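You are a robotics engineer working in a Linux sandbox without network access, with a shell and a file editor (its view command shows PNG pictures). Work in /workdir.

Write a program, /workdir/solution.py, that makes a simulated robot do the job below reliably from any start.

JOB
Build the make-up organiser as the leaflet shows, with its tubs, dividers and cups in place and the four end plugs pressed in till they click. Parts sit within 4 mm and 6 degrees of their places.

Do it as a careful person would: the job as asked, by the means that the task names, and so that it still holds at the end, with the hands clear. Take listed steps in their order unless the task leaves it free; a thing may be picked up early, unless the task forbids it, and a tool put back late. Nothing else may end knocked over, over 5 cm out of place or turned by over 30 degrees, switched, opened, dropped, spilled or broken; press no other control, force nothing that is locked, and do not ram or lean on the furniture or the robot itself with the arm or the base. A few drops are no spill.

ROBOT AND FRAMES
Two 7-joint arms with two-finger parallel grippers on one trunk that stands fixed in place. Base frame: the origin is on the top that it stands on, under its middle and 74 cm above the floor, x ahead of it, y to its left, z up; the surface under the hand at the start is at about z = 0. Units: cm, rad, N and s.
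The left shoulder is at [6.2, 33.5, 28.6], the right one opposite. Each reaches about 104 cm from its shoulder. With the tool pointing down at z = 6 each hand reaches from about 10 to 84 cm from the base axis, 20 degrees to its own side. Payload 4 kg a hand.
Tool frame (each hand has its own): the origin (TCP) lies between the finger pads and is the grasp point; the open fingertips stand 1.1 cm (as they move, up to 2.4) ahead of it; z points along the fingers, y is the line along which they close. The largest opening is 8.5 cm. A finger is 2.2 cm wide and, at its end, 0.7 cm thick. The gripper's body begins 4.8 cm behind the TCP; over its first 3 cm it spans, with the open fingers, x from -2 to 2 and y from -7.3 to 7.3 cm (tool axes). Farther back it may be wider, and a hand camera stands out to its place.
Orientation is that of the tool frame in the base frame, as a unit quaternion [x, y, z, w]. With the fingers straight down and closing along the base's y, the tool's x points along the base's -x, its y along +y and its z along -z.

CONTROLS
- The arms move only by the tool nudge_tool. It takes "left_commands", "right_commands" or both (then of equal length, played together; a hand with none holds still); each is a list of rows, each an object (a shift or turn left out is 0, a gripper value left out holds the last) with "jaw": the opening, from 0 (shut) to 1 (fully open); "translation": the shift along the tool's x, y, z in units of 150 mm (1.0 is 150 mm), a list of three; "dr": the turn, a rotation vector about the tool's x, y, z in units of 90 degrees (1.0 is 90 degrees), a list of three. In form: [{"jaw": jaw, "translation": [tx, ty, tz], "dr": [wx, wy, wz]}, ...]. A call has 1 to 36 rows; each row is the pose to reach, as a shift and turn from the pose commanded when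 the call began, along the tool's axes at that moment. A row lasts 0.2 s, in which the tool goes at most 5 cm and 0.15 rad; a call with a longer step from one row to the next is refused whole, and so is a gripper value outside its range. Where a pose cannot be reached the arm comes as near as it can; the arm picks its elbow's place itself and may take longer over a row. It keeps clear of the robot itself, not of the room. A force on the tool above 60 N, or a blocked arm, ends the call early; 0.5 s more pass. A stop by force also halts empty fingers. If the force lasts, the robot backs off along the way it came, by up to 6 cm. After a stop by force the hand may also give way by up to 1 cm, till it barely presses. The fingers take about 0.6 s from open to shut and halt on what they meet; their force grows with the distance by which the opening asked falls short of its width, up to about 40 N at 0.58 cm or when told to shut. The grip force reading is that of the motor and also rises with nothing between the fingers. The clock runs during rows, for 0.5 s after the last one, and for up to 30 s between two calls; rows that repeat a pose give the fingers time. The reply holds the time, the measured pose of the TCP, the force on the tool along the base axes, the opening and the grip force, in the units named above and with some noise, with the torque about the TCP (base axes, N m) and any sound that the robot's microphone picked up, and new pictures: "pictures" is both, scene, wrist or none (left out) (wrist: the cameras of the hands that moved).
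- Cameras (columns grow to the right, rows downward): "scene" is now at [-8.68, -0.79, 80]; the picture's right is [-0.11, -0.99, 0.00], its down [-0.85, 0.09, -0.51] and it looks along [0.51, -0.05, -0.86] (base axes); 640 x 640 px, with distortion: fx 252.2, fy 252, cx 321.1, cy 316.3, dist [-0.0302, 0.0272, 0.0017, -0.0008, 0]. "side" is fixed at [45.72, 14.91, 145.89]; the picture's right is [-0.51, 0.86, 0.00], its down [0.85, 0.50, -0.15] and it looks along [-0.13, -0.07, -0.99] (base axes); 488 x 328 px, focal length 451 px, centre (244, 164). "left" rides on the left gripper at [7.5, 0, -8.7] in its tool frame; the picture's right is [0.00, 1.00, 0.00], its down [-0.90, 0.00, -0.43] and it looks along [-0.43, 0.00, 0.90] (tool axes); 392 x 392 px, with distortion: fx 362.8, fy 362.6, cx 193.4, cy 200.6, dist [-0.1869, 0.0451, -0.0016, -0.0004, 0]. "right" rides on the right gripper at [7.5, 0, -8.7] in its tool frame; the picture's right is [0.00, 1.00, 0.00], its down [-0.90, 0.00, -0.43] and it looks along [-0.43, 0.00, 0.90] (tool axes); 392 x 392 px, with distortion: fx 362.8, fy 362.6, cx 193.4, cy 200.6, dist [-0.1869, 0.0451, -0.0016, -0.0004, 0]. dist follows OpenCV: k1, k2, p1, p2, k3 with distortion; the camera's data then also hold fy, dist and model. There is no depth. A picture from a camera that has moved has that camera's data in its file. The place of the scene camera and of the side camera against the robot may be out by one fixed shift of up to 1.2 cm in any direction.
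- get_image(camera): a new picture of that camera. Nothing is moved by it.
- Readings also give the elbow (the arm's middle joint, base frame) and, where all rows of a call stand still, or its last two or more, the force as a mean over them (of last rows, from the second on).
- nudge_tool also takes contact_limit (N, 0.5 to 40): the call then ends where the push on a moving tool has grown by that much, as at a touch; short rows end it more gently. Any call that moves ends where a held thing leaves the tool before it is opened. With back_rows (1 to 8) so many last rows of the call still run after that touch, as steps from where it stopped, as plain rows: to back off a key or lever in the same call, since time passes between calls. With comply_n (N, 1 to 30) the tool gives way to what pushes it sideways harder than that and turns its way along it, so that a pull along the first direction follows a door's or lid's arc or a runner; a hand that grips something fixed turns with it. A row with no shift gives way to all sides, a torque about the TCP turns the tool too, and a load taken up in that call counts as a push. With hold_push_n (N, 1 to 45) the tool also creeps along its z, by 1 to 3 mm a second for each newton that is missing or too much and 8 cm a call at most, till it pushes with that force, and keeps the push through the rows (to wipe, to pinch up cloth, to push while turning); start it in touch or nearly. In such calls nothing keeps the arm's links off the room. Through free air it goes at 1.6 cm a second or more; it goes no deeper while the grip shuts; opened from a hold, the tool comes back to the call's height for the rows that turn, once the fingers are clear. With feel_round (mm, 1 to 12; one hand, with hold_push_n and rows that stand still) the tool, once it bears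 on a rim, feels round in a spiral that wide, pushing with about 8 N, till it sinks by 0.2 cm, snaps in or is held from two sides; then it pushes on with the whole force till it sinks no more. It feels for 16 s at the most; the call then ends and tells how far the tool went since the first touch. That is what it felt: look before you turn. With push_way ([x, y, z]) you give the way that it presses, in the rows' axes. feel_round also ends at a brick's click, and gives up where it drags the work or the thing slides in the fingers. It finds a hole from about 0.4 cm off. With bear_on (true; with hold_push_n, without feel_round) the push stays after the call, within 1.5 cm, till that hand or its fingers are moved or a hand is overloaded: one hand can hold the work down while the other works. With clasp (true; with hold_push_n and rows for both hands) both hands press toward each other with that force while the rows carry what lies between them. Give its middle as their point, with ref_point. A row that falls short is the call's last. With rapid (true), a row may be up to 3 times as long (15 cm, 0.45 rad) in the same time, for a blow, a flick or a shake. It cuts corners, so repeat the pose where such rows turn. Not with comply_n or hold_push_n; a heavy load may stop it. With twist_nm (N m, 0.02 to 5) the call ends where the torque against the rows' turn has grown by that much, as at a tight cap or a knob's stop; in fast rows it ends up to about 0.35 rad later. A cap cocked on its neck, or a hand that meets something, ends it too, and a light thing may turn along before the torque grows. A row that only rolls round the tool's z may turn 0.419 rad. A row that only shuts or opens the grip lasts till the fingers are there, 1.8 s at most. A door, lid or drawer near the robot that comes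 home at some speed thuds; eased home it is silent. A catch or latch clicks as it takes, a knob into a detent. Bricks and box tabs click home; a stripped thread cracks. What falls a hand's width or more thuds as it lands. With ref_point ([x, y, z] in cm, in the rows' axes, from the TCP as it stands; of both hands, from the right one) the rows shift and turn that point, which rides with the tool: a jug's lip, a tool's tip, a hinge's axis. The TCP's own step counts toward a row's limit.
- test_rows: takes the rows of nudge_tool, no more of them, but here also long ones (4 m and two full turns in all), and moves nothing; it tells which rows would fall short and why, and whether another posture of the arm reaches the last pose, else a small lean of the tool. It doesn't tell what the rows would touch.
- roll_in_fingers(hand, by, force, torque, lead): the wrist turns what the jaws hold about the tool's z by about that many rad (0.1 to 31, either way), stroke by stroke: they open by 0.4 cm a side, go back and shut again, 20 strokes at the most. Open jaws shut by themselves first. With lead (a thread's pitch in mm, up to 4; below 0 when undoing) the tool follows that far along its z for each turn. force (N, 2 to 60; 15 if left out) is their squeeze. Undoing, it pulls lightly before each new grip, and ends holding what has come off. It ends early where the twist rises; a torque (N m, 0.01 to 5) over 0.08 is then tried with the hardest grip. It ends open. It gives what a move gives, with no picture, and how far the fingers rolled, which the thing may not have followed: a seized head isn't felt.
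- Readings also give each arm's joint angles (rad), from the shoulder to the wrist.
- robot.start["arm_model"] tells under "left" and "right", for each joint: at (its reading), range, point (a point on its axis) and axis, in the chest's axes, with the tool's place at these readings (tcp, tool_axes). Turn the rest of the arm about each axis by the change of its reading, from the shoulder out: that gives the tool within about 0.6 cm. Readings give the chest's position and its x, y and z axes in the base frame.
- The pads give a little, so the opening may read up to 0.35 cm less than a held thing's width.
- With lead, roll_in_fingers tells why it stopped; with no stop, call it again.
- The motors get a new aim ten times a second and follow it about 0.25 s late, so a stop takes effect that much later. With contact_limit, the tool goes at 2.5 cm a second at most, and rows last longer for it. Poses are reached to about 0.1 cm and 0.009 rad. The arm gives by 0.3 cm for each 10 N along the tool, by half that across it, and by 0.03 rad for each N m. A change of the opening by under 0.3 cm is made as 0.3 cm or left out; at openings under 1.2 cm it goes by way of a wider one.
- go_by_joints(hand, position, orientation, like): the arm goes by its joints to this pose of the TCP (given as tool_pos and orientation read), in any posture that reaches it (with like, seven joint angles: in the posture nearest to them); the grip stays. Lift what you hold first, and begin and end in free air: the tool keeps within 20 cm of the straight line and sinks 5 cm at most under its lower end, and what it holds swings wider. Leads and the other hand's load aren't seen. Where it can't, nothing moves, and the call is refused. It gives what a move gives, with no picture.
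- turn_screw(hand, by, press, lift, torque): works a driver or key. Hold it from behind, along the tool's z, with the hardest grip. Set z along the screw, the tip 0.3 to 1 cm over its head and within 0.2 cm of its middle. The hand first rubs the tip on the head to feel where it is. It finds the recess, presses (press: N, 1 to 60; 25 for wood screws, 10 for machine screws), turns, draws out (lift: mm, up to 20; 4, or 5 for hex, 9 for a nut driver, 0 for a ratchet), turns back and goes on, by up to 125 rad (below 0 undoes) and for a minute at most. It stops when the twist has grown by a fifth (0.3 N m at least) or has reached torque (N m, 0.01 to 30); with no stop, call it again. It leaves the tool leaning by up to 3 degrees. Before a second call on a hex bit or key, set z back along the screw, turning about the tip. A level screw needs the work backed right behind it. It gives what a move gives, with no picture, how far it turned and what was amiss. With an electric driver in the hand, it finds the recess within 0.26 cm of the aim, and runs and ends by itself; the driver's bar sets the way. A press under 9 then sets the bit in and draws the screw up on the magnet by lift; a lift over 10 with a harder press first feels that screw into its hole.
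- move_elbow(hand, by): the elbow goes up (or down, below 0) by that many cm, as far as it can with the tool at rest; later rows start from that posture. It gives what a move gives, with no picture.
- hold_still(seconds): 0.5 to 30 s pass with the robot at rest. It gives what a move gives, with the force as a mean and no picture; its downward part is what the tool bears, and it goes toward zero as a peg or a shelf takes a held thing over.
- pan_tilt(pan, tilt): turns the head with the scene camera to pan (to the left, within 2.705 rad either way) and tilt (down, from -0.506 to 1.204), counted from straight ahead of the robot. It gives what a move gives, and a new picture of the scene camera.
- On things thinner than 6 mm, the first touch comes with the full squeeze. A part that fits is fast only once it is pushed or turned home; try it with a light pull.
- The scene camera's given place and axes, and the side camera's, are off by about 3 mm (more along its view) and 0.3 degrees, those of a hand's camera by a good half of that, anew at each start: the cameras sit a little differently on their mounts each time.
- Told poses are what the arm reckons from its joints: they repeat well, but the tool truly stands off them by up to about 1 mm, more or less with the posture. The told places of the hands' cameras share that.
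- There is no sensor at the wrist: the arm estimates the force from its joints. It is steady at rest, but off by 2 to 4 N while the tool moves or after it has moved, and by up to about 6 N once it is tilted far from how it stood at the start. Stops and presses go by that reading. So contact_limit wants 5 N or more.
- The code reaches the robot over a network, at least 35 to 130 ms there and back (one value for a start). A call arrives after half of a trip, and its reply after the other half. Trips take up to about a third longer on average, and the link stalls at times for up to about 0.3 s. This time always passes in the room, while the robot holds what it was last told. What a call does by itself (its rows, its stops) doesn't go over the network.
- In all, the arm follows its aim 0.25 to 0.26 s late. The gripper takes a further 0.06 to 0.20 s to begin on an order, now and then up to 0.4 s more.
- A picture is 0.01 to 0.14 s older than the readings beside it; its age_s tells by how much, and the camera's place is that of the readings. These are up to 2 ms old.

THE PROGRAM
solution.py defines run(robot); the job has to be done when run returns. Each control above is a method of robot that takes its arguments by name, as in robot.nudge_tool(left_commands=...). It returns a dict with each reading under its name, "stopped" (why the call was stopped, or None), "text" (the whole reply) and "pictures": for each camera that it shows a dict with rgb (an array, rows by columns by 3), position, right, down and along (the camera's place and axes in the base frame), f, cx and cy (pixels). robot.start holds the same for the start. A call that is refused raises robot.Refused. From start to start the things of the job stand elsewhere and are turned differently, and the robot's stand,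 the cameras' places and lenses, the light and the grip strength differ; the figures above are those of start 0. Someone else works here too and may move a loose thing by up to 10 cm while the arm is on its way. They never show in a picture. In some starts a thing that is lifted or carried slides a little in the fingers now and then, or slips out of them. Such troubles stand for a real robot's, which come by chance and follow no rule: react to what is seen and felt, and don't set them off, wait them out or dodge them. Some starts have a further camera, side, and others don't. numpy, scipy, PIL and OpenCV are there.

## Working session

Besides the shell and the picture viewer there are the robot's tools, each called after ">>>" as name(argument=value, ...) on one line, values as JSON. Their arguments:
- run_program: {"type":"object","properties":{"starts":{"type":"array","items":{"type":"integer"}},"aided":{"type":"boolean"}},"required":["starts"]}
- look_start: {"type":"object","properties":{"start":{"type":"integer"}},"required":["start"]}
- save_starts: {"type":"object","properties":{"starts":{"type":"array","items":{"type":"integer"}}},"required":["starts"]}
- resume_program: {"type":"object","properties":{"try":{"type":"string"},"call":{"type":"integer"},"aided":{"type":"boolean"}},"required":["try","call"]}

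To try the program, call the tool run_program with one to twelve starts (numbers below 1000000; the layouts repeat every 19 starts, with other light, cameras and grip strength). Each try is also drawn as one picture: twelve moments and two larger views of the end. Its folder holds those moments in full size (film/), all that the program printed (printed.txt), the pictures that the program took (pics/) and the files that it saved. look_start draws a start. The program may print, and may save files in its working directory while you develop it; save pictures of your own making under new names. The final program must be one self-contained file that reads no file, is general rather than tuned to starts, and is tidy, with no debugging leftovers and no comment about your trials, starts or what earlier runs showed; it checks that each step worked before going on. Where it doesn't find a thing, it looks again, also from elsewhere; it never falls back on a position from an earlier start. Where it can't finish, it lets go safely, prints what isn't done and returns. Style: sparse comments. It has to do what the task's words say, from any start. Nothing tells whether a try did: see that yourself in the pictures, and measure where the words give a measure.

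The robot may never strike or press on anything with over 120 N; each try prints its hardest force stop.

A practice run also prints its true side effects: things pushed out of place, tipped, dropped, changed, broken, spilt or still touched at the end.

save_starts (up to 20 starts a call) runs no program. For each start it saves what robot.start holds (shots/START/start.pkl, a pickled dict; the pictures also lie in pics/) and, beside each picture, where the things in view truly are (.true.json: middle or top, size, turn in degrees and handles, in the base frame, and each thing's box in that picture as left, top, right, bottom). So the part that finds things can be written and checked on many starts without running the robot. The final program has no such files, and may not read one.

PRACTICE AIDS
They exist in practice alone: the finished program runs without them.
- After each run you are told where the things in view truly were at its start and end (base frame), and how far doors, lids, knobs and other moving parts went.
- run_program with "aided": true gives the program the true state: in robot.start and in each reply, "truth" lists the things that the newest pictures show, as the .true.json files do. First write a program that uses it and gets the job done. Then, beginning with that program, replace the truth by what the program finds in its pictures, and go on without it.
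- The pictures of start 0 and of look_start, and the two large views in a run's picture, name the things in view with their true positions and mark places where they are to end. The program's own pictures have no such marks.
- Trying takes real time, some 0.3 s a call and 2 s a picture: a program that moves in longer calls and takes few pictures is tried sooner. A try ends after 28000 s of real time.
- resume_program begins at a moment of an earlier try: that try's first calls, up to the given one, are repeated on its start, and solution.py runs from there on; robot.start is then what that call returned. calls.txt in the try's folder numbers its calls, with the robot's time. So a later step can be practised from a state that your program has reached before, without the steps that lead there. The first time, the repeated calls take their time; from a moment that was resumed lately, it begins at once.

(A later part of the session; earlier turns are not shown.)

```bash
cd /workdir && wc -l src/*.py && cat src/a_geom.py src/c_motion.py
```

```text
  270 src/a_geom.py
  399 src/b_vision.py
  202 src/c_motion.py
  202 src/d_scene.py
  600 src/e_task.py
 1673 total
"""Builds the make-up organiser with two arms, guided by the cameras on their hands."""
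from itertools import chain, product

import cv2
import numpy as np
from scipy.spatial.transform import Rotation

DEG = np.pi / 180
SIGNS = (1, -1)


# ---------------------------------------------------------------- poses (4 x 4 matrices, cm)

def pose(shift=(0, 0, 0), turn=(0, 0, 0)):
    T = np.eye(4)
    T[:3, :3] = cv2.Rodrigues(np.array(turn, float))[0]
    T[:3, 3] = shift
    return T


def spin(angle):
    return pose(turn=(0, 0, angle))


def lean(angle):
    return pose(turn=(0, angle, 0))


def raised(T, by):
    return pose((0, 0, by)) @ T


def inverse(T):
    return np.linalg.inv(T)


def apply(T, points):
    return np.asarray(points, float) @ T[:3, :3].T + T[:3, 3]


def turn_of(T):
    return Rotation.from_matrix(T[:3, :3]).as_rotvec()


def distance(A, B):
    return np.linalg.norm(A[:3, 3] - B[:3, 3])


def heading_of(T):
    return np.arctan2(-T[0, 1], T[1, 1])


def ramp(value, low, high):
    return np.clip((value - low) / (high - low), 0, 1)


DOWN = lean(np.pi)


# ---------------------------------------------------------------- shapes

class Shape:
    """A rigid thing as the edges that a camera sees and the solids that hide or obstruct."""

    def __init__(self, paint=None):
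        self.paint = paint
        self.points, self.tangents = np.zeros((0, 3)), np.zeros((0, 3))
        self.boxes, self.tubes, self.hulls = [], [], []

    def _add(self, points, tangents):
        self.points = np.vstack([self.points, points])
        self.tangents = np.vstack([self.tangents, tangents])

    def line(self, a, b, pitch=0.6):
        a, b = np.array(a, float), np.array(b, float)
        length = np.linalg.norm(b - a)
        n = int(np.ceil(length / pitch))
        self._add(a + np.outer((np.arange(n) + 0.5) / n, b - a), np.tile((b - a) / length, (n, 1)))

    def ring(self, x, y, r, z, n=24):
        a = np.arange(n) * 2 * np.pi / n
        self._add(np.c_[x + r * np.cos(a), y + r * np.sin(a), np.full(n, z)], np.c_[-np.sin(a), np.cos(a), 0 * a])

    def rect(self, x, y, half_x, half_y, z, corner, pitch=0.6):
        for s in SIGNS:
            self.line((x - half_x + corner, y + s * half_y, z), (x + half_x - corner, y + s * half_y, z), pitch)
            self.line((x + s * half_x, y - half_y + corner, z), (x + s * half_x, y + half_y - corner, z), pitch)

    def box(self, xs, ys, zs):
        self.boxes.append([min(xs), min(ys), min(zs), max(xs), max(ys), max(zs)])
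        self.hulls.append(np.array(list(product(xs, ys, zs)), float))

    def tube(self, x, y, bore, r, z0, z1):
        self.tubes.append([x, y, bore, r, z0, z1])
        around = np.arange(12) * np.pi / 6
        self.hulls.append(np.array([(x + r * np.cos(a), y + r * np.sin(a), z) for a in around for z in (z0, z1)]))

    def include(self, other, shift):
        x, y, z = shift
        self._add(other.points + shift, other.tangents)
        self.boxes += [np.add(box, (x, y, z, x, y, z)) for box in other.boxes]
        self.tubes += [np.add(tube, (x, y, 0, 0, z, z)) for tube in other.tubes]
        self.hulls += [hull + shift for hull in other.hulls]

    @property
    def corners(self):
        return np.vstack(self.hulls)

    @property
    def middle(self):
        return (self.corners.min(0) + self.corners.max(0)) / 2

    def edges(self, eye):
        """The fixed edges plus the outlines of the round solids as seen from the eye."""
        points, tangents = [self.points], [self.tangents]
        for x, y, _, r, z0, z1 in self.tubes:
            n = max(3, int((z1 - z0) / 0.5))
            z = z0 + (np.arange(n) + 0.5) / n * (z1 - z0)
            toward = np.arctan2(eye[1] - y, eye[0] - x)
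            half = np.arccos(min(1, r / np.hypot(eye[0] - x, eye[1] - y)))
            for a in (toward + half, toward - half):
                points.append(np.c_[np.full(n, x + r * np.cos(a)), np.full(n, y + r * np.sin(a)), z])
                tangents.append(np.tile((0, 0, 1.0), (n, 1)))
        return np.vstack(points), np.vstack(tangents)

    def hides(self, points, eye, grow):
        """Which points are hidden from the eye by the solids, these grown by a margin."""
        ray = eye - points
        ray[abs(ray) < 1e-9] = 1e-9
        hidden = np.zeros(len(points), bool)
        if self.boxes:
            boxes = np.array(self.boxes)
            a = (boxes[:, :3] - grow - points[:, None]) / ray[:, None]
            b = (boxes[:, 3:] + grow - points[:, None]) / ray[:, None]
            enter, leave = np.minimum(a, b).max(2), np.maximum(a, b).min(2)
            hidden |= ((leave > np.maximum(enter, 0)) & (enter < 1)).any(1)
        if self.tubes:
            x, y, bore, r, z0, z1 = np.array(self.tubes).T
            a, b = (z0 - grow - points[:, 2:]) / ray[:, 2:], (z1 + grow - points[:, 2:]) / ray[:, 2:]
            enter, leave = np.maximum(np.minimum(a, b), 0), np.minimum(np.maximum(a, b), 1)
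            origin = (points[:, :1] - x) + 1j * (points[:, 1:2] - y)
            along = ray[:, :1] + 1j * ray[:, 1:2]
            nearest = np.clip(-(origin / along).real, enter, np.maximum(enter, leave))
            farthest = np.maximum(abs(origin + enter * along), abs(origin + leave * along))
            hidden |= ((leave > enter) & (abs(origin + nearest * along) < r + grow) & (farthest > bore - grow)).any(1)
        return hidden


SOCKETS = [(a * 9.8, b * 5.3) for a, b in product(SIGNS, SIGNS)]


def add_sockets(shape, z0, z1):
    for x, y in SOCKETS:
        shape.tube(x, y, 0.8, 1.25, z0, z1)
        shape.ring(x, y, 0.8, z1)
        shape.ring(x, y, 1.25, z1)


def make_base():
    shape = Shape("black")
    shape.box((-11, 11), (-6.5, 6.5), (0, 0.8))
    shape.rect(0, 0, 11, 6.5, 0.8, 0.3)
    shape.rect(0, 0, 11, 6.5, 0, 0.3)
    add_sockets(shape, 0.8, 2.6)
    for x, s in product((4.09, -4.09), SIGNS):
        shape.box((x + s * 3.76, x + s * 3.99), (-4.87, 4.87), (0.8, 1.27))
        shape.box((x - 3.99, x + 3.99), (s * 4.64, s * 4.87), (0.8, 1.27))
        for z in (0.8, 1.27):
            shape.rect(x, 0, 3.875 + 0.115 * s, 4.755 + 0.115 * s, z, 0.3, 1.2)
    return shape


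def make_shelf(ringed):
    shape = Shape("black")
    shape.box((-11, 11), (-6.5, 6.5), (1.4, 1.8))
    shape.rect(0, 0, 11, 6.5, 1.4, 0.3)
    add_sockets(shape, 0, 3.4)
    for x, y in SOCKETS:
        shape.ring(x, y, 1.25, 0)
    for s in SIGNS:
        shape.box((-8.62, 8.62), (s * 6.2, s * 6.5), (1.8, 3.4))
        shape.box((s * 10.7, s * 11), (-4.12, 4.12), (1.8, 3.4))
        for inset, z in ((0, 3.4), (0.3, 3.4), (0.3, 1.8)):
            shape.line((-8.62, s * (6.5 - inset), z), (8.62, s * (6.5 - inset), z))
            shape.line((s * (11 - inset), -4.12, z), (s * (11 - inset), 4.12, z))
        if ringed:
            shape.tube(s * 4.2, 0, 2.66, 2.94, 1.8, 2.6)
            for r, z in product((2.66, 2.94), (1.8, 2.6)):
                shape.ring(s * 4.2, 0, r, z, 32)
            continue
        for end, flank in product(SIGNS, SIGNS):
            xs = (s * 3.4 + flank * 0.27, s * 3.4 + flank * 0.56)
            shape.box(xs, (end * 5.43, end * 6.2), (1.8, 3.4))
            shape.line((xs[0], end * 5.43, 3.4), (xs[1], end * 5.43, 3.4))
            for x in xs:
                shape.line((x, end * 5.5, 3.4), (x, end * 6.15, 3.4), 0.22)
                shape.line((x, end * 5.43, 2.0), (x, end * 5.43, 3.3), 0.45)
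    return shape


def make_post():
    shape = Shape("gold")
    shape.tube(0, 0, 0, 0.8, 0.15, 8.35)
    for r, z in ((0.645, 0), (0.8, 0.15), (0.8, 8.35), (0.645, 8.5)):
        shape.ring(0, 0, r, z)
    return shape


def make_plug():
    shape = Shape("gold")
    shape.tube(0, 0, 0, 0.78, 0.05, 1.2)
    shape.tube(0, 0, 0, 1.25, 1.2, 2.2)
    shape.box((-0.66, 0.66), (-0.66, 0.66), (2.2, 2.5))
    for r, z in ((0.78, 0.05), (1.25, 1.2), (1.25, 2.2), (0.95, 2.5)):
        shape.ring(0, 0, r, z, 32)
    return shape


def make_cup():
    shape = Shape("pink")
    shape.tube(0, 0, 2.23, 2.5, 0.35, 6)
    shape.tube(0, 0, 0, 2.5, 0, 0.35)
    for r, z in ((2.5, 0), (2.23, 0.35), (2.23, 6), (2.5, 6)):
        shape.ring(0, 0, r, z, 40)
    return shape


def make_tub():
    shape = Shape("pink")
    shape.box((-3.3, 3.3), (-4.2, 4.2), (0, 0.3))
    for s in SIGNS:
        shape.box((s * 3.34, s * 3.6), (-4.5, 4.5), (0.25, 3.95))
        shape.box((-3.6, 3.6), (s * 4.24, s * 4.5), (0.25, 3.95))
    for inset, z in ((0, 0.25), (0, 3.95), (0.26, 3.95)):
        shape.rect(0, 0, 3.6 - inset, 4.5 - inset, z, 0.8, 0.4)
    return shape


def make_divider():
    shape = Shape("pink")
    shape.box((-0.18, 0.18), (-6, 6), (0, 4.2))
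    for s, z in product(SIGNS, (0, 4.2)):
        shape.line((s * 0.18, -5.9, z), (s * 0.18, 5.9, z))
        shape.line((-0.15, s * 6, z), (0.15, s * 6, z), 0.1)
    for a, b in product(SIGNS, SIGNS):
        shape.line((a * 0.18, b * 6, 0.2), (a * 0.18, b * 6, 4.0), 0.5)
    return shape


SHAPES = {"base": make_base(), "grooved shelf": make_shelf(False), "ringed shelf": make_shelf(True),
          "post": make_post(), "plug": make_plug(), "cup": make_cup(), "tub": make_tub(), "divider": make_divider()}
ROUND = ("post", "plug", "cup")
HOLDERS = {"post": Shape(), "divider": Shape()}
HOLDERS["post"].tube(0, 0, 0, 1.2, 0, 1.6)
HOLDERS["divider"].box((-0.55, 0.55), (-6.4, 6.4), (0, 1.2))


def fingertip(gap):
    """How far the fingertips stand ahead of the tool's origin."""
    return np.sqrt(5.7 ** 2 - (gap / 2 - 0.55) ** 2) - 3.28


def make_hand(gap):
    shape, tip, half = Shape(), fingertip(gap), gap / 2
    for s in SIGNS:
        shape.box((-1.1, 1.1), (s * half, s * (half + 0.7)), (tip - 3.75, tip))
        for back, out, wide in ((1.2, 1.35, 0.9), (2.5, 1.9, 1.2), (3.8, 3.0, 1.8)):
            shape.box((-wide, wide), (s * (half + 0.3), s * (half + out)), (tip - back - 3, tip - back))
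    shape.box((-2, 2), (-5.6 - 0.2 * gap, 5.6 + 0.2 * gap), (-9, min(-4.8, tip - 6.5)))
    return shape


# ---------------------------------------------------------------- moving the arms

SHOULDER = np.array([6, 33, 28.58])
UPPER_ARM, FOREARM, HAND_LENGTH = 42.08, 31.43, 30.95
OPEN = 8.5
TALL = 150
MARGINS = (0.25, 0.7, 1.4, 2.6)


class Trouble(Exception):
    """A step went wrong in a way that calls for a fresh look and another try."""


def pointing(at, heading, tilt=0.0):
    """A tool pose with the fingers down; a positive tilt leans the wrist to the camera's side."""
    return pose(at, (0, 0, heading)) @ lean(-tilt) @ DOWN


def joint_angles(tools, side):
    """The joints for an array of tool poses, with the elbow straight above the line from shoulder to wrist."""
    mirror = np.diag([1, side, 1, 1])
    tools = mirror @ np.asarray(tools) @ mirror
    wrist = tools[:, :3, 3] - HAND_LENGTH * tools[:, :3, 2] - SHOULDER
    span = np.linalg.norm(wrist, axis=1)
    azimuth = np.arctan2(wrist[:, 1], wrist[:, 0])
    elbow = np.arccos(np.clip((span ** 2 - UPPER_ARM ** 2 - FOREARM ** 2) / (2 * UPPER_ARM * FOREARM), -1, 1))
    upper = np.arccos(wrist[:, 2] / span) - np.arctan2(FOREARM * np.sin(elbow), UPPER_ARM + FOREARM * np.cos(elbow))
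    forearm = Rotation.from_euler("ZY", np.c_[azimuth, upper + elbow]).as_matrix()
    W = forearm.transpose(0, 2, 1) @ tools[:, :3, :3] * (-1, -1, 1)
    return np.c_[-azimuth, upper, 0 * span, elbow, np.arctan2(W[:, 1, 2], W[:, 0, 2]),
                 np.arccos(np.clip(W[:, 2, 2], -1, 1)), np.arctan2(W[:, 2, 1], -W[:, 2, 0])]


def joint_room(tools, side):
    """How far (rad) the tightest joint is from its working range; below 0 the pose is out of reach."""
    q = joint_angles(tools, side)
    return np.min([1.5 - abs(q[:, 0]), q[:, 3] - 0.3, 2.49 - q[:, 3], 1.9 - abs(q[:, 4]), q[:, 5] - 0.3,
                   2.0 - q[:, 5], 2.85 - abs(q[:, 6])], 0)


def box_points(low, high, pitch):
    """Points on a box's faces."""
    axes = [np.linspace(a, b, int(np.ceil((b - a) / pitch)) + 1) for a, b in zip(low, high)]
    points = np.stack(np.meshgrid(*axes), -1).reshape(-1, 3)
    return points[((points == low) | (points == high)).any(1)]


def hand_points(gap):
    """Points on the outside of fingers, palm, camera and wrist, in the tool's frame."""
    boxes = [(box, 0.75 if box[5] > 0.8 else 1.3) for box in np.array(make_hand(gap).boxes)]
    boxes += [(np.array(box), 2) for box in ((4, -3, -12.5, 10.8, 3, -7.5), (-6, -3.5, -12, -2, 3.5, -7),
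                                             (-4, -4, -17, 4, 4, -8.5), (0, -5.7, -17, 8.8, 5.7, -13.5))]
    boxes.append((np.array((-4.5, -4.5, -35, 4.5, 4.5, -17)), 3))
    return np.vstack([box_points(box[:3], box[3:], pitch) for box, pitch in boxes])


class Terrain:
    """The height of whatever stands in the way, widened by each of the margins."""

    def __init__(self, plan, height):
        self.plan = plan
        self.levels = [cv2.dilate(height.astype(np.float32), disc(margin)) + 0.5 * margin for margin in MARGINS]

    def lift(self, tools, points):
        """For each margin and tool pose, how far it has to rise for the points to be clear."""
        tools = np.asarray(tools, np.float32)
        points = points.astype(np.float32) @ tools[:, :3, :3].transpose(0, 2, 1) + tools[:, None, :3, 3]
        cells = self.plan.cells(points)
        return np.array([(sample(level, cells) - points[..., 2]).max(1) for level in self.levels])


def between(A, B, step=4.0, turn=0.12, extra_turns=0):
    """Poses from A to B that start and end gently, turning about the vertical the short way or a longer one."""
    heading = (heading_of(B) - heading_of(A) + np.pi) % (2 * np.pi) - np.pi + 2 * np.pi * extra_turns
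    rest = turn_of(inverse(A) @ spin(-heading) @ B)
    n = int(np.ceil(1.3 * max(distance(A, B) / step, (abs(heading) + np.linalg.norm(rest)) / turn, 0.1)))
    speed = np.minimum(1, (0.5 + np.minimum(np.arange(n), np.arange(n)[::-1])) / (0.2 * n))
    path = []
    for share in np.cumsum(speed) / speed.sum():
        T = spin(share * heading) @ A @ pose(turn=share * rest)
        T[:3, 3] = A[:3, 3] + share * (B[:3, 3] - A[:3, 3])
        path.append(T)
    return path


def arch(across, terrain, points, floor, low):
    """The poses raised over the floor and over what lies under them, closely if low."""
    z = np.array([T[2, 3] for T in across])
    lifts = terrain.lift(across, points)[:3 if low else 4] + 0.3
    lift = np.where(lifts < TALL / 2, lifts, -np.inf).max(0)
    lift[lifts[0] >= TALL / 2] = TALL
    need = z + np.maximum(lift, [floor - apply(T, points)[:, 2].min() for T in across])
    need = np.maximum(need, min(z[0], z[-1]) if low else z)
    need[[0, -1]] = np.maximum(need, z)[[0, -1]]
    rows = np.arange(len(z))
    if not low:
        need = np.minimum(np.maximum.accumulate(need), np.maximum.accumulate(need[::-1])[::-1])
    need = (need - (3 if low else 2) * np.maximum(abs(rows - rows[:, None]) - 1, 0)).max(1)
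    return [raised(T, by) for T, by in zip(across, need - z)]


def route(A, B, side, terrain, points, carrying):
    """A way up from A, across and down to B that keeps the points clear; None if there is none.

    What is carried goes low and slowly, so that it would not fall far."""
    def leg(start, end):
        ways = [between(start, end, step, extra_turns=extra) for extra in (0, 1, -1)]
        return max(ways, key=lambda way: min(room, joint_room(way, side).min()))

    floor, step = (3.3, 2) if carrying else (10.5, 4)
    room = min(0, *joint_room([A, B], side)) - 0.02
    hub = pointing((40, 20 * side, max(A[2, 3], B[2, 3])), np.pi)
    for stops, higher in product(([A, B], [A, hub, B]), (0, 6, 14)):
        across = [A] + [T for start, end in zip(stops, stops[1:]) for T in leg(start, end)]
        across = arch(across, terrain, points, floor + higher, carrying)
        if max(T[2, 3] for T in across) < 50 and joint_room(across, side).min() > room:
            return between(A, across[0], 3) + across[1:] + between(across[-1], B, 0.75 * step)
    return None


class Arm:
    def __init__(self, robot, name, side):
        self.robot, self.name, self.side = robot, name, side
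        self.camera = Camera()
        self.load, self.grip, self.origin, self.clicked = None, None, None, False
        self.home = pointing((45, 43 * side, 32), np.pi)
        self.read(robot.start)
        self.aim = self.at

    def read(self, reply):
        self.reply = reply
        self.at = pose(reply[self.name + "_tool_pos"], Rotation.from_quat(reply[self.name + "_orientation"]).as_rotvec())
        self.gap = reply[self.name + "_finger_gap"]
        self.swivel = abs(reply[self.name + "_joint angles"][2])
        self.clicked |= any(sound in str(reply.get("heard")) for sound in ("snap", "click"))

    def points(self, gap=None):
        """Points on the hand and on what it holds, in the tool's frame."""
        points = hand_points(self.gap if gap is None else gap)
        if self.load:
            return np.vstack([points, apply(self.grip, np.vstack([self.load.shape.points, self.load.shape.corners]))])
        return points

    def call(self, path, gap=None, **options):
        """Plays one call's worth of poses; tells whether the tool got to the last."""
        steps = [inverse(self.aim) @ T for T in path]
        rows = [{"translation": (step[:3, 3] / 15).round(6).tolist(),
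                 "dr": (turn_of(step) / (np.pi / 2)).round(6).tolist()} for step in steps]
        if gap is not None:
            rows[0]["jaw"] = float(np.clip(gap / OPEN, 0, 1))
        self.read(self.robot.nudge_tool(**{self.name + "_commands": rows}, **options))
        stopped, error = self.reply["stopped"], inverse(path[-1]) @ self.at
        arrived = not stopped and np.linalg.norm(error[:3, 3]) < 0.8 and np.linalg.norm(turn_of(error)) < 0.06
        # rows count from the commanded pose, which the reading shows only with some scatter
        trust = 0.3 + 0.6 * ramp(distance(self.aim, path[-1]), 3, 20)
        self.aim = path[-1] @ pose(trust * error[:3, 3], 0.3 * turn_of(error)) if arrived else self.at
        if self.load and "left the" in (stopped or ""):
            self.load = None
            raise Trouble("the part slipped out of the fingers")
        return arrived

    def follow(self, path, gap=None, look=False, **options):
        """Plays a path of any length; with look, takes a picture at its end."""
        path = list(path) + [path[-1]] * 2 * look
        while path:
            n = 1
            while n < min(len(path), 36) and np.linalg.norm(turn_of(inverse(self.aim) @ path[n])) < 2.9:
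                n += 1
            part, path = path[:n], path[n:]
            if not self.call(part, gap, **options, **({"pictures": "wrist"} if look and not path else {})):
                return False
        return True

    def go(self, path, gap=None, look=False):
        """Follows a path that ought to be free."""
        if not self.follow(path, gap, look):
            raise Trouble(f"the {self.name} arm was held up: {self.reply['stopped'] or 'out of reach'}")
        return View(self.reply, self.name, self.camera) if look else None

    def move(self, target, gap=None, look=False, step=3.0):
        return self.go(between(self.aim, target, step), gap, look)

    def feel(self, target, step, limit):
        """Goes straight toward the target till a touch; tells whether it got there untouched."""
        return self.follow(between(self.aim, target, step, 0.05), contact_limit=limit)

    def push(self, force, rows=5, **options):
        """Bears straight down with that force."""
        self.call([self.aim] * rows, hold_push_n=force, push_way=(-self.aim[2, :3]).tolist(), **options)
        self.aim = self.at

    def jaws(self, gap):
        self.call([self.aim] * 3, gap)

    def unwind(self, target):
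        """Takes the plain posture at the target, by the joints."""
        like = joint_angles([target], self.side)[0].tolist()
        self.read(self.robot.go_by_joints(hand=self.name, position=target[:3, 3].tolist(), like=like,
                                          orientation=Rotation.from_matrix(target[:3, :3]).as_quat().tolist()))
        self.aim = self.at
```

```bash
cd /workdir && cat src/b_vision.py
```

```text
# ---------------------------------------------------------------- pictures

MOUNT = pose((7.5, 0, -8.73), (0, -25.5 * DEG, 0)) @ spin(np.pi / 2)
WOOD, TRAY = np.array([0.15, 0.25]), np.array([0.01, 0.04])


class Camera:
    """What is learnt about a hand's camera: its true seat on the hand and its colour cast."""

    def __init__(self):
        self.mount = MOUNT
        self.cast = np.zeros(2)

    def seat_by_fingers(self, view):
        fingers, tip = Shape(), fingertip(view.gap)
        for s in SIGNS:
            y = s * view.gap / 2
            fingers.line((-0.8, y, tip), (0.8, y, tip), 0.13)
            fingers.line((-1.1, y, tip - 0.4), (-1.1, y, tip - 3.3), 0.24)
            fingers.line((1.1, y + s * 0.645, tip - 0.45), (1.1, y + s * 0.645, tip - 1), 0.14)
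            fingers.line((1.1, y + s * 0.15, tip - 0.37), (1.1, y + s * 0.5, tip - 0.37), 0.04)
        found, _ = fit(fingers, view.tool, [view], (0.45, 0.45, 0.45, 0.002, 0.002, 0.002), (0, 1, 2),
                       frame=view.tool @ MOUNT, cover=None)
        return inverse(found) @ view.tool @ self.mount

    def calibrate(self, views):
        seats = [self.seat_by_fingers(view) for view in views]
        self.mount = pose(np.median([seat[:3, 3] for seat in seats], 0)) @ pose(turn=turn_of(MOUNT))
        chroma = np.vstack([view.chroma()[:240:4, ::4].reshape(-1, 2) for view in views])
        counts = cv2.GaussianBlur(np.histogram2d(*chroma.T, 120, [(-0.4, 0.8)] * 2)[0], None, 1.5)
        pairs = counts * np.roll(counts, np.rint(100 * (WOOD - TRAY)).astype(int), (0, 1))
        self.cast = (np.array(np.unravel_index(pairs.argmax(), pairs.shape)) - 39.5) / 100 - WOOD


class View:
    """One picture of a hand's camera."""

    def __init__(self, reply, hand, camera):
        self.data = data = reply["pictures"][hand]
        self.camera, self.gap = camera, reply[hand + "_finger_gap"]
        axes = np.array([data["right"], data["down"], data["along"]]).T
        self.tool = pose(reply[hand + "_tool_pos"], Rotation.from_matrix(axes @ MOUNT[:3, :3].T).as_rotvec())
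        self.rgb = data["rgb"].astype(np.float32)
        self.hand = make_hand(self.gap)
        self.grain = self._edge_directions()
        self._paints = None
        self.clear = np.zeros(self.rgb.shape[:2], np.float32)
        self.clear[2:-2, 2:-2] = 1
        for hull in self.hand.hulls[:-1]:
            self.fill(self.clear, apply(self.tool, hull), 0)
        self.clear = cv2.erode(self.clear, np.ones((9, 9)))

    @property
    def eye(self):
        return (self.tool @ self.camera.mount)[:3, 3]

    def project(self, points):
        local = apply(inverse(self.tool @ self.camera.mount), points)
        depth = np.maximum(local[..., 2], 0.1)
        x, y = np.clip(local[..., 0] / depth, -1, 1), np.clip(local[..., 1] / depth, -1, 1)
        k1, k2, p1, p2, _ = self.data.get("dist", (0,) * 5)
        r2 = x * x + y * y
        radial = 1 + k1 * r2 + k2 * r2 * r2
        u = self.data["f"] * (x * radial + 2 * p1 * x * y + p2 * (r2 + 2 * x * x))
        v = self.data.get("fy", self.data["f"]) * (y * radial + p1 * (r2 + 2 * y * y) + 2 * p2 * x * y)
        return np.stack([u + self.data["cx"], v + self.data["cy"]], -1)

    def fill(self, image, hull, value):
        cv2.fillConvexPoly(image, cv2.convexHull(np.rint(self.project(hull)).astype(np.int32)), value)

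    def shows(self, points, cover):
        """Which points lie in the picture, hidden neither by the hand nor by the (shape, pose) pairs of cover."""
        pixels = self.project(points)
        seen = ((pixels > 4) & (pixels < np.array(self.rgb.shape[1::-1]) - 5)).all(1)
        for shape, T in [] if cover is None else [(self.hand, self.tool), *cover]:
            back = inverse(T)
            seen[seen] = ~shape.hides(apply(back, points[seen]), apply(back, self.eye), 0.06)
        return seen

    def _edge_directions(self):
        """Per pixel, twice the angle of the edge's normal as a complex number; 1 long at a clear edge."""
        soft = cv2.GaussianBlur(16 * np.sqrt(self.rgb), None, 0.8)
        slope = (cv2.Sobel(soft, -1, 1, 0) + 1j * cv2.Sobel(soft, -1, 0, 1)) / 8
        field = (slope ** 2).sum(2) / ((abs(slope) ** 2).sum(2) + 16)
        return cv2.GaussianBlur(field.real, None, 0.8) + 1j * cv2.GaussianBlur(field.imag, None, 0.8)

    def chroma(self):
        return -np.diff(np.log(cv2.GaussianBlur(self.rgb, None, 0.8) + 8))

    def paint(self, name):
        """Per pixel, how much it looks like that material."""
        if self._paints is None:
            red, yellow = np.moveaxis(self.chroma() - self.camera.cast, 2, 0)
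            light = cv2.GaussianBlur(self.rgb.mean(2), None, 0.8)
            bright = np.percentile(light, 85)
            around = cv2.morphologyEx(light, cv2.MORPH_OPEN, cv2.getStructuringElement(cv2.MORPH_ELLIPSE, (27, 27)))
            gold = ramp(yellow - red, 0.15, 0.23) * ramp(light / bright, 0.15, 0.3)
            glare = ramp(light - around, 20, 45) * ramp(light / bright, 1.05, 1.15) * ramp(red, 0.1, 0.05)
            paints = {"gold": np.maximum(gold, glare),
                      "pink": ramp(red - 0.7 * yellow, 0.07, 0.15) * ramp(yellow, -0.2, -0.1),
                      "black": ramp(light / bright, 0.72, 0.56) * ramp(np.hypot(red - 0.02, yellow - 0.02), 0.2, 0.14),
                      "wood": ramp(yellow, 0.15, 0.2) * (1 - gold)}
            self._paints = {key: value.astype(np.float32) for key, value in paints.items()}
        return self._paints[name]

    def nearest_edges(self, pixels, normals, reach):
        """Offset along each normal to the best edge within reach (px), and that edge's clearness."""
        steps = np.arange(-np.ceil(reach) - 1, np.ceil(reach) + 1.1, 0.5)
        profile = 0
        for aside in (-1, 0, 1):
            at = pixels[:, None] + steps[:, None] * normals[:, None] + aside * (normals[:, ::-1] * (1, -1))[:, None]
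            profile = profile + cv2.remap(self.rgb, at.astype(np.float32), None, cv2.INTER_CUBIC,
                                          borderMode=cv2.BORDER_REPLICATE) / 3
        slope = np.linalg.norm(profile[:, 2:] - profile[:, :-2], axis=2)
        before, here, after = slope[:, :-2], slope[:, 1:-1], slope[:, 2:]
        steps = steps[2:-2]
        merit = ((here >= before) & (here > after)) * np.minimum(here, 25) ** 0.7 * np.exp(-1.4 * (steps / reach) ** 2)
        best = np.arange(len(pixels)), merit.argmax(1)
        between = (before - after)[best] / np.minimum((before - 2 * here + after)[best], -1e-9)
        return steps[best[1]] + 0.25 * np.clip(between, -1, 1), (merit[best] > 0) * ramp(here[best], 2, 12)


def sample(image, pixels):
    column = np.clip(np.rint(pixels[..., 0]).astype(int), 0, image.shape[1] - 1)
    return image[np.clip(np.rint(pixels[..., 1]).astype(int), 0, image.shape[0] - 1), column]


def outline(shape, T, view, cover, frame):
    """The visible edge points of a shape: their pixels, normals and how the pixels move with the pose."""
    eye = apply(inverse(T), view.eye)
    points, tangents = shape.edges(eye)
    free = ~shape.hides(points, eye, -0.02)
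    points, tangents = apply(T, points[free]), tangents[free] @ T[:3, :3].T
    pixels = view.project(points)
    along = view.project(points + 0.01 * tangents) - pixels
    length = np.linalg.norm(along, axis=1)
    keep = view.shows(points, cover) & (length > 0.02)
    points, pixels = points[keep], pixels[keep]
    normals = along[keep, ::-1] * (1, -1) / length[keep, None]
    moves = [points + 1e-3 * axis for axis in frame[:3, :3].T]
    moves += [points + 1e-3 * np.cross(axis, points - frame[:3, 3]) for axis in frame[:3, :3].T]
    return pixels, normals, np.moveaxis(view.project(np.array(moves)) - pixels, 0, 2) / 1e-3


def inward(shape, T, view, pixels, normals):
    """Per edge point, the side of its normal on which the shape lies; 0 away from the silhouette."""
    mask = np.zeros(view.rgb.shape[:2], np.uint8)
    for hull in shape.hulls:
        view.fill(mask, apply(T, hull), 1)
    return sample(mask, pixels + 2.5 * normals).astype(int) - sample(mask, pixels - 2.5 * normals)


def grid_search(shape, T, outlines, spread, axes):
    """The change of pose along the given axes that lays edges on edges and the silhouette round its colour."""
    axes, ranges = list(axes), []
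    for axis in axes:
        speed = max(np.percentile(np.linalg.norm(slopes[..., axis], axis=1), 80) for _, (_, _, slopes) in outlines)
        n = int(np.clip(spread[axis] * speed / 1.7, 1, 11 if len(axes) > 2 else 24))
        ranges.append(np.linspace(-spread[axis], spread[axis], 2 * n + 1))
    trials = np.array(list(product(*ranges)), np.float32)
    merit = 0
    thin = 1 + sum(len(pixels) for _, (pixels, _, _) in outlines) // 260
    for view, parts in outlines:
        pixels, normals, slopes = (part[::thin] for part in parts)
        moved = pixels.astype(np.float32) + np.tensordot(trials, slopes[..., axes].astype(np.float32), (1, 2))
        merit = merit + (sample(view.grain, moved) @ (normals[:, 0] - 1j * normals[:, 1]) ** 2).real
        if shape.paint:
            side = inward(shape, T, view, pixels, normals)
            moved, step, paint = moved[:, side != 0], (1.5 * side[:, None] * normals)[side != 0], view.paint(shape.paint)
            merit = merit + (sample(paint, moved + step) - sample(paint, moved - step)).sum(1)
    change = np.zeros(6)
    change[axes] = trials[np.argmax(merit * (1 - 0.04 * ((trials / spread[axes]) ** 2).sum(1)))]
    return change


def fit(shape, guess, views, spread, search=(), frame=None, cover=()):
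    """Fits a shape's edges to the pictures; returns its pose and the share of edges that were found.

    spread is the doubt in the guess: three shifts and three turns along the axes of frame."""
    spread = np.array(spread, float)
    frame = pose(apply(guess, shape.middle)) if frame is None else frame

    def changed(change):
        return frame @ pose(change[:3], change[3:]) @ inverse(frame) @ guess

    def outlines(change):
        found = [(view, outline(shape, changed(change), view, cover, frame)) for view in views]
        return [(view, parts) for view, parts in found if len(parts[0]) >= 8]

    change = np.zeros(6)
    if search and outlines(change):
        change = grid_search(shape, guess, outlines(change), spread, search)
    for reach in (3, 2, 1.5, 1.5):
        rows, misses, weights = [], [], []
        for view, (pixels, normals, slopes) in outlines(change):
            miss, clearness = view.nearest_edges(pixels, normals, reach)
            rows.append(np.einsum("ni,nik->nk", normals, slopes))
            misses.append(miss)
            weights.append(clearness * min(2, 80 / len(miss)))
        if not rows:
            return guess, 0.0
        rows, misses, weights = np.vstack(rows), np.concatenate(misses), np.concatenate(weights)
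        step = np.zeros(6)
        for _ in range(5):
            weighted = rows.T * weights / (1 + ((misses - rows @ step) / (0.3 * reach)) ** 2)
            step = np.linalg.solve(weighted @ rows + np.diag(spread ** -2), weighted @ misses - change / spread ** 2)
        change += step
    agreement = [(sample(view.grain, pixels) * (normals[:, 0] - 1j * normals[:, 1]) ** 2).real
                 for view, (pixels, normals, _) in outlines(change)]
    return changed(change), np.concatenate(agreement).mean() if agreement else 0.0


def painted(shape, T, views, cover=()):
    """The share of a shape's picture that has its colour."""
    points = apply(T, shape.middle + 0.75 * (shape.points - shape.middle))
    values = [value for view in views
              for value in sample(view.paint(shape.paint), view.project(points[view.shows(points, cover)]))]
    return np.mean(values) if values else 0.0


def contrast(shape, T, views, cover=()):
    """How much more of a shape's colour lies just inside its silhouette than just outside."""
    values = []
    for view in views:
        pixels, normals, _ = outline(shape, T, view, cover, np.eye(4))
        if len(pixels):
            side = inward(shape, T, view, pixels, normals)
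            reach = max(1.5, 0.15 * view.data["f"] / np.linalg.norm(view.eye - apply(T, shape.middle)))
            pixels, step, paint = pixels[side != 0], (reach * side[:, None] * normals)[side != 0], view.paint(shape.paint)
            values.extend(sample(paint, pixels + step) - sample(paint, pixels - step))
    return np.mean(values) if values else 0.0


# ---------------------------------------------------------------- finding things

CELL = 0.2
TRAY_HALF, TRAY_FLOOR, TRAY_RIM = (15.1, 16.0), 0.5, 0.9
FOUND, LIKELY, SURE, CLEAR = 0.22, 0.42, 0.5, 0.62


class Plan:
    """A patch of the table as a raster, rows along y and columns along x."""

    def __init__(self, low, high):
        self.low = np.array(low, float)
        self.x, self.y = np.meshgrid(np.arange(low[0], high[0], CELL), np.arange(low[1], high[1], CELL))

    def cells(self, points):
        return (np.asarray(points)[..., :2] - self.low) / CELL

    def stamp(self, points):
        """The cells under the convex hull of the points."""
        mask = np.zeros(self.x.shape, np.uint8)
        cv2.fillConvexPoly(mask, cv2.convexHull(np.rint(self.cells(points) * 16).astype(np.int32)), 1, shift=4)
        return mask

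    def paint(self, views, name, z, cover=()):
        """The mean of the pictures' paint on the level z, where cover doesn't hide it; that level comes out sharp."""
        points = np.dstack([self.x, self.y, np.full_like(self.x, z)])
        hulls = [apply(T, hull) for shape, T in cover for hull in shape.hulls]
        total, weight = 0, 0.05
        for view in views:
            clear = view.clear.copy()
            for hull in hulls:
                if hull[:, 2].max() > z:
                    view.fill(clear, hull, 0)
            pixels = view.project(points).astype(np.float32)
            seen = cv2.remap(clear, pixels, None, cv2.INTER_LINEAR)
            total, weight = total + seen * cv2.remap(view.paint(name), pixels, None, cv2.INTER_LINEAR), weight + seen
        return (total / weight).astype(np.float32)


def disc(radius):
    size = 2 * int(round(radius / CELL)) + 1
    return cv2.getStructuringElement(cv2.MORPH_ELLIPSE, (size, size))


def foot(kind, T):
    """The height of a part's lowest point."""
    return apply(T, np.vstack([SHAPES[kind].corners, SHAPES[kind].points]))[:, 2].min()


def resting(kind, turn):
    """The pose of a part so turned, lying on z = 0 with its middle over the origin."""
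    T = pose(turn=turn)
    middle = apply(T, SHAPES[kind].middle)
    return pose((-middle[0], -middle[1], -foot(kind, T))) @ T


UPRIGHT, ON_STEM, ON_SIDE, ON_HEAD = ((0, angle * DEG, 0) for angle in (0, 68, 90, 180))
# how a part can rest: its turn, the level where it shows best, the step of headings, how many look alike from afar
RESTS = {"base": [(UPRIGHT, 0.8, 5, 1)],
         "grooved shelf": [(UPRIGHT, 2.6, 5, 1)],
         "ringed shelf": [(UPRIGHT, 2.6, 5, 1)],
         "tub": [(UPRIGHT, 3.0, 6, 1)],
         "cup": [(UPRIGHT, 4.5, 180, 1), (ON_SIDE, 2.5, 12, 4), (ON_HEAD, 4.5, 180, 1)],
         "divider": [(UPRIGHT, 4.2, 3, 1), (ON_SIDE, 0.3, 5, 1)],
         "post": [(UPRIGHT, (4, 6.5, 8.2), 180, 1), (ON_SIDE, 0.8, 6, 1)],
         "plug": [(UPRIGHT, 2.3, 180, 1), (ON_STEM, 1.3, 180, 12), (ON_SIDE, 1.3, 180, 12), (ON_HEAD, 1.2, 180, 1)]}


def sightings(kind, rest, views, plan, floor, allowed, cover, count):
    """Rough poses on the floor at which a blot of the part's colour has the part's outline."""
    turn, level, step, alike = rest
    shape, T = SHAPES[kind], resting(kind, turn)
    paint = np.mean([plan.paint(views, shape.paint, floor + z, cover) for z in np.atleast_1d(level)], 0) * allowed
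    reach = np.linalg.norm(apply(T, shape.corners)[:, :2], axis=1).max() + 1.6
    half = np.ceil(reach / CELL) * CELL
    small = Plan((-half, -half), (half + CELL / 2, half + CELL / 2))
    best, heading = np.full(paint.shape, -1, np.float32), np.zeros(paint.shape)
    for angle in np.arange(0, 180, step) * DEG:
        inside = small.stamp(apply(spin(angle) @ T, shape.corners))
        around = cv2.dilate(inside, disc(1.2)) - cv2.dilate(inside, disc(0.4))
        merit = cv2.filter2D(paint, -1, inside / inside.sum() - around / around.sum(), borderType=cv2.BORDER_CONSTANT)
        heading[merit > best] = angle
        best = np.maximum(best, merit)
    for _ in range(count):
        cell = np.unravel_index(best.argmax(), best.shape)
        if best[cell] < 0.2:
            return
        x, y = plan.x[cell], plan.y[cell]
        yield [pose((x, y, floor), (0, 0, heading[cell] + 2 * np.pi * i / alike)) @ T for i in range(alike)]
        best[np.hypot(plan.x - x, plan.y - y) < 0.6 * reach] = 0


def facing(views, shape, T, count=4):
    """Of many views, those that show most of a part."""
    if len(views) < count:
        return views
    corners = apply(T, shape.points[::4])
    shown = [(view.shows(corners, ()).mean() - 0.002 * np.linalg.norm(view.eye - T[:3, 3]), i)
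             for i, view in enumerate(views)]
    return [views[i] for share, i in sorted(shown, reverse=True)[:count] if share > 0.25]


def holder(kind, T):
    """The tray's stand round the foot of an upright post or divider, as a list of (shape, pose)."""
    return [(HOLDERS[kind], T)] if kind in HOLDERS and T[2, 2] > 0.9 and T[2, 3] < TRAY_RIM else []


def doubt(kind, T, shift):
    """The spread and the search axes for fitting a part that rests on something."""
    height, rocking = (0.25, 0.03) if "shelf" in kind else (0.03, 0.004)
    if kind in ROUND and abs(T[2, 2]) > 0.9:
        return (shift, shift, height, rocking, rocking, 1e-4), (0, 1)
    return (shift, shift, height, rocking, rocking, shift * (0.3 if kind in ("plug", "cup") else 0.1)), (0, 1, 5)


def settled(kind, T):
    """The same pose, a round part rolled so that its y is level."""
    if kind not in ROUND:
        return T
    return pose(T[:3, 3], (0, 0, np.arctan2(T[1, 2], T[0, 2]))) @ lean(np.arccos(np.clip(T[2, 2], -1, 1)))


def settle(kind, guess, views, cover, shift, askew=False):
    """Refines a rough pose, with askew also in height and lean; returns it with a score from edges and colour."""
    shape = SHAPES[kind]
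    cover = [(other, T) for other, T in cover if distance(T, guess) < 25]
    T, _ = fit(shape, guess, views, *doubt(kind, guess, shift), cover=cover + holder(kind, guess))
    cover += holder(kind, T)
    for axes in ((2, 3, 4), (0, 1, 5), (2, 3, 4)) * askew:
        T, _ = fit(shape, T, views, (0.5, 0.5, 0.9, 0.16, 0.16, 0.08), axes, cover=cover)
    T, support = fit(shape, T, views, *doubt(kind, T, 0.25), cover=cover)
    if kind == "plug":  # its few edges drown in glare
        support = (support + contrast(shape, T, views, cover)) / 2
    return T, support * min(1, painted(shape, T, views, cover) / 0.7)


def find_outline(wood, plan, bands, allowed, span):
    """The pose at which the weighted bands, each a list of (xs, ys) rectangles, cover the most wood."""
    small, best = Plan((-26, -26), (26.1, 26.1)), (-np.inf, None)
    for angle in np.arange(-span, span + 1) * DEG:
        kernel = 0
        for weight, rectangles in bands:
            band = np.max([small.stamp(apply(spin(angle), list(product(xs, ys, [0])))) for xs, ys in rectangles], 0)
            kernel = kernel + band / band.sum() * weight
        merit = cv2.filter2D(wood, -1, kernel, borderType=cv2.BORDER_CONSTANT) * allowed
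        cell = np.unravel_index(merit.argmax(), merit.shape)
        if merit[cell] > best[0]:
            best = merit[cell], pose((plan.x[cell], plan.y[cell], 0), (0, 0, angle))
    return best[1]


def find_leaflet(wood, plan):
    """The pose of the middle of the leaflet's foot: a long edge with wood before it and beside it."""
    bands = [(0.7, [((-1.4, -0.2), (-20, 20))]), (0.3, [((0.2, 1.6), (s * 22, s * 24)) for s in SIGNS]),
             (-1, [((0.2, 1.6), (-20, 20))])]
    return find_outline(wood, plan, bands, (abs(plan.x - 52) < 16) & (abs(plan.y) < 25), 8)


def find_tray(wood, plan, side):
    def frame(a, b):
        x, y = TRAY_HALF
        return [band for s in SIGNS for band in (((s * (x + a), s * (x + b)), (-y, y)), ((-x, x), (s * (y + a), s * (y + b))))]

    return find_outline(wood, plan, [(1, frame(0.1, 0.9)), (-1, frame(-0.9, -0.1))], side * plan.y > 5, 25)
```

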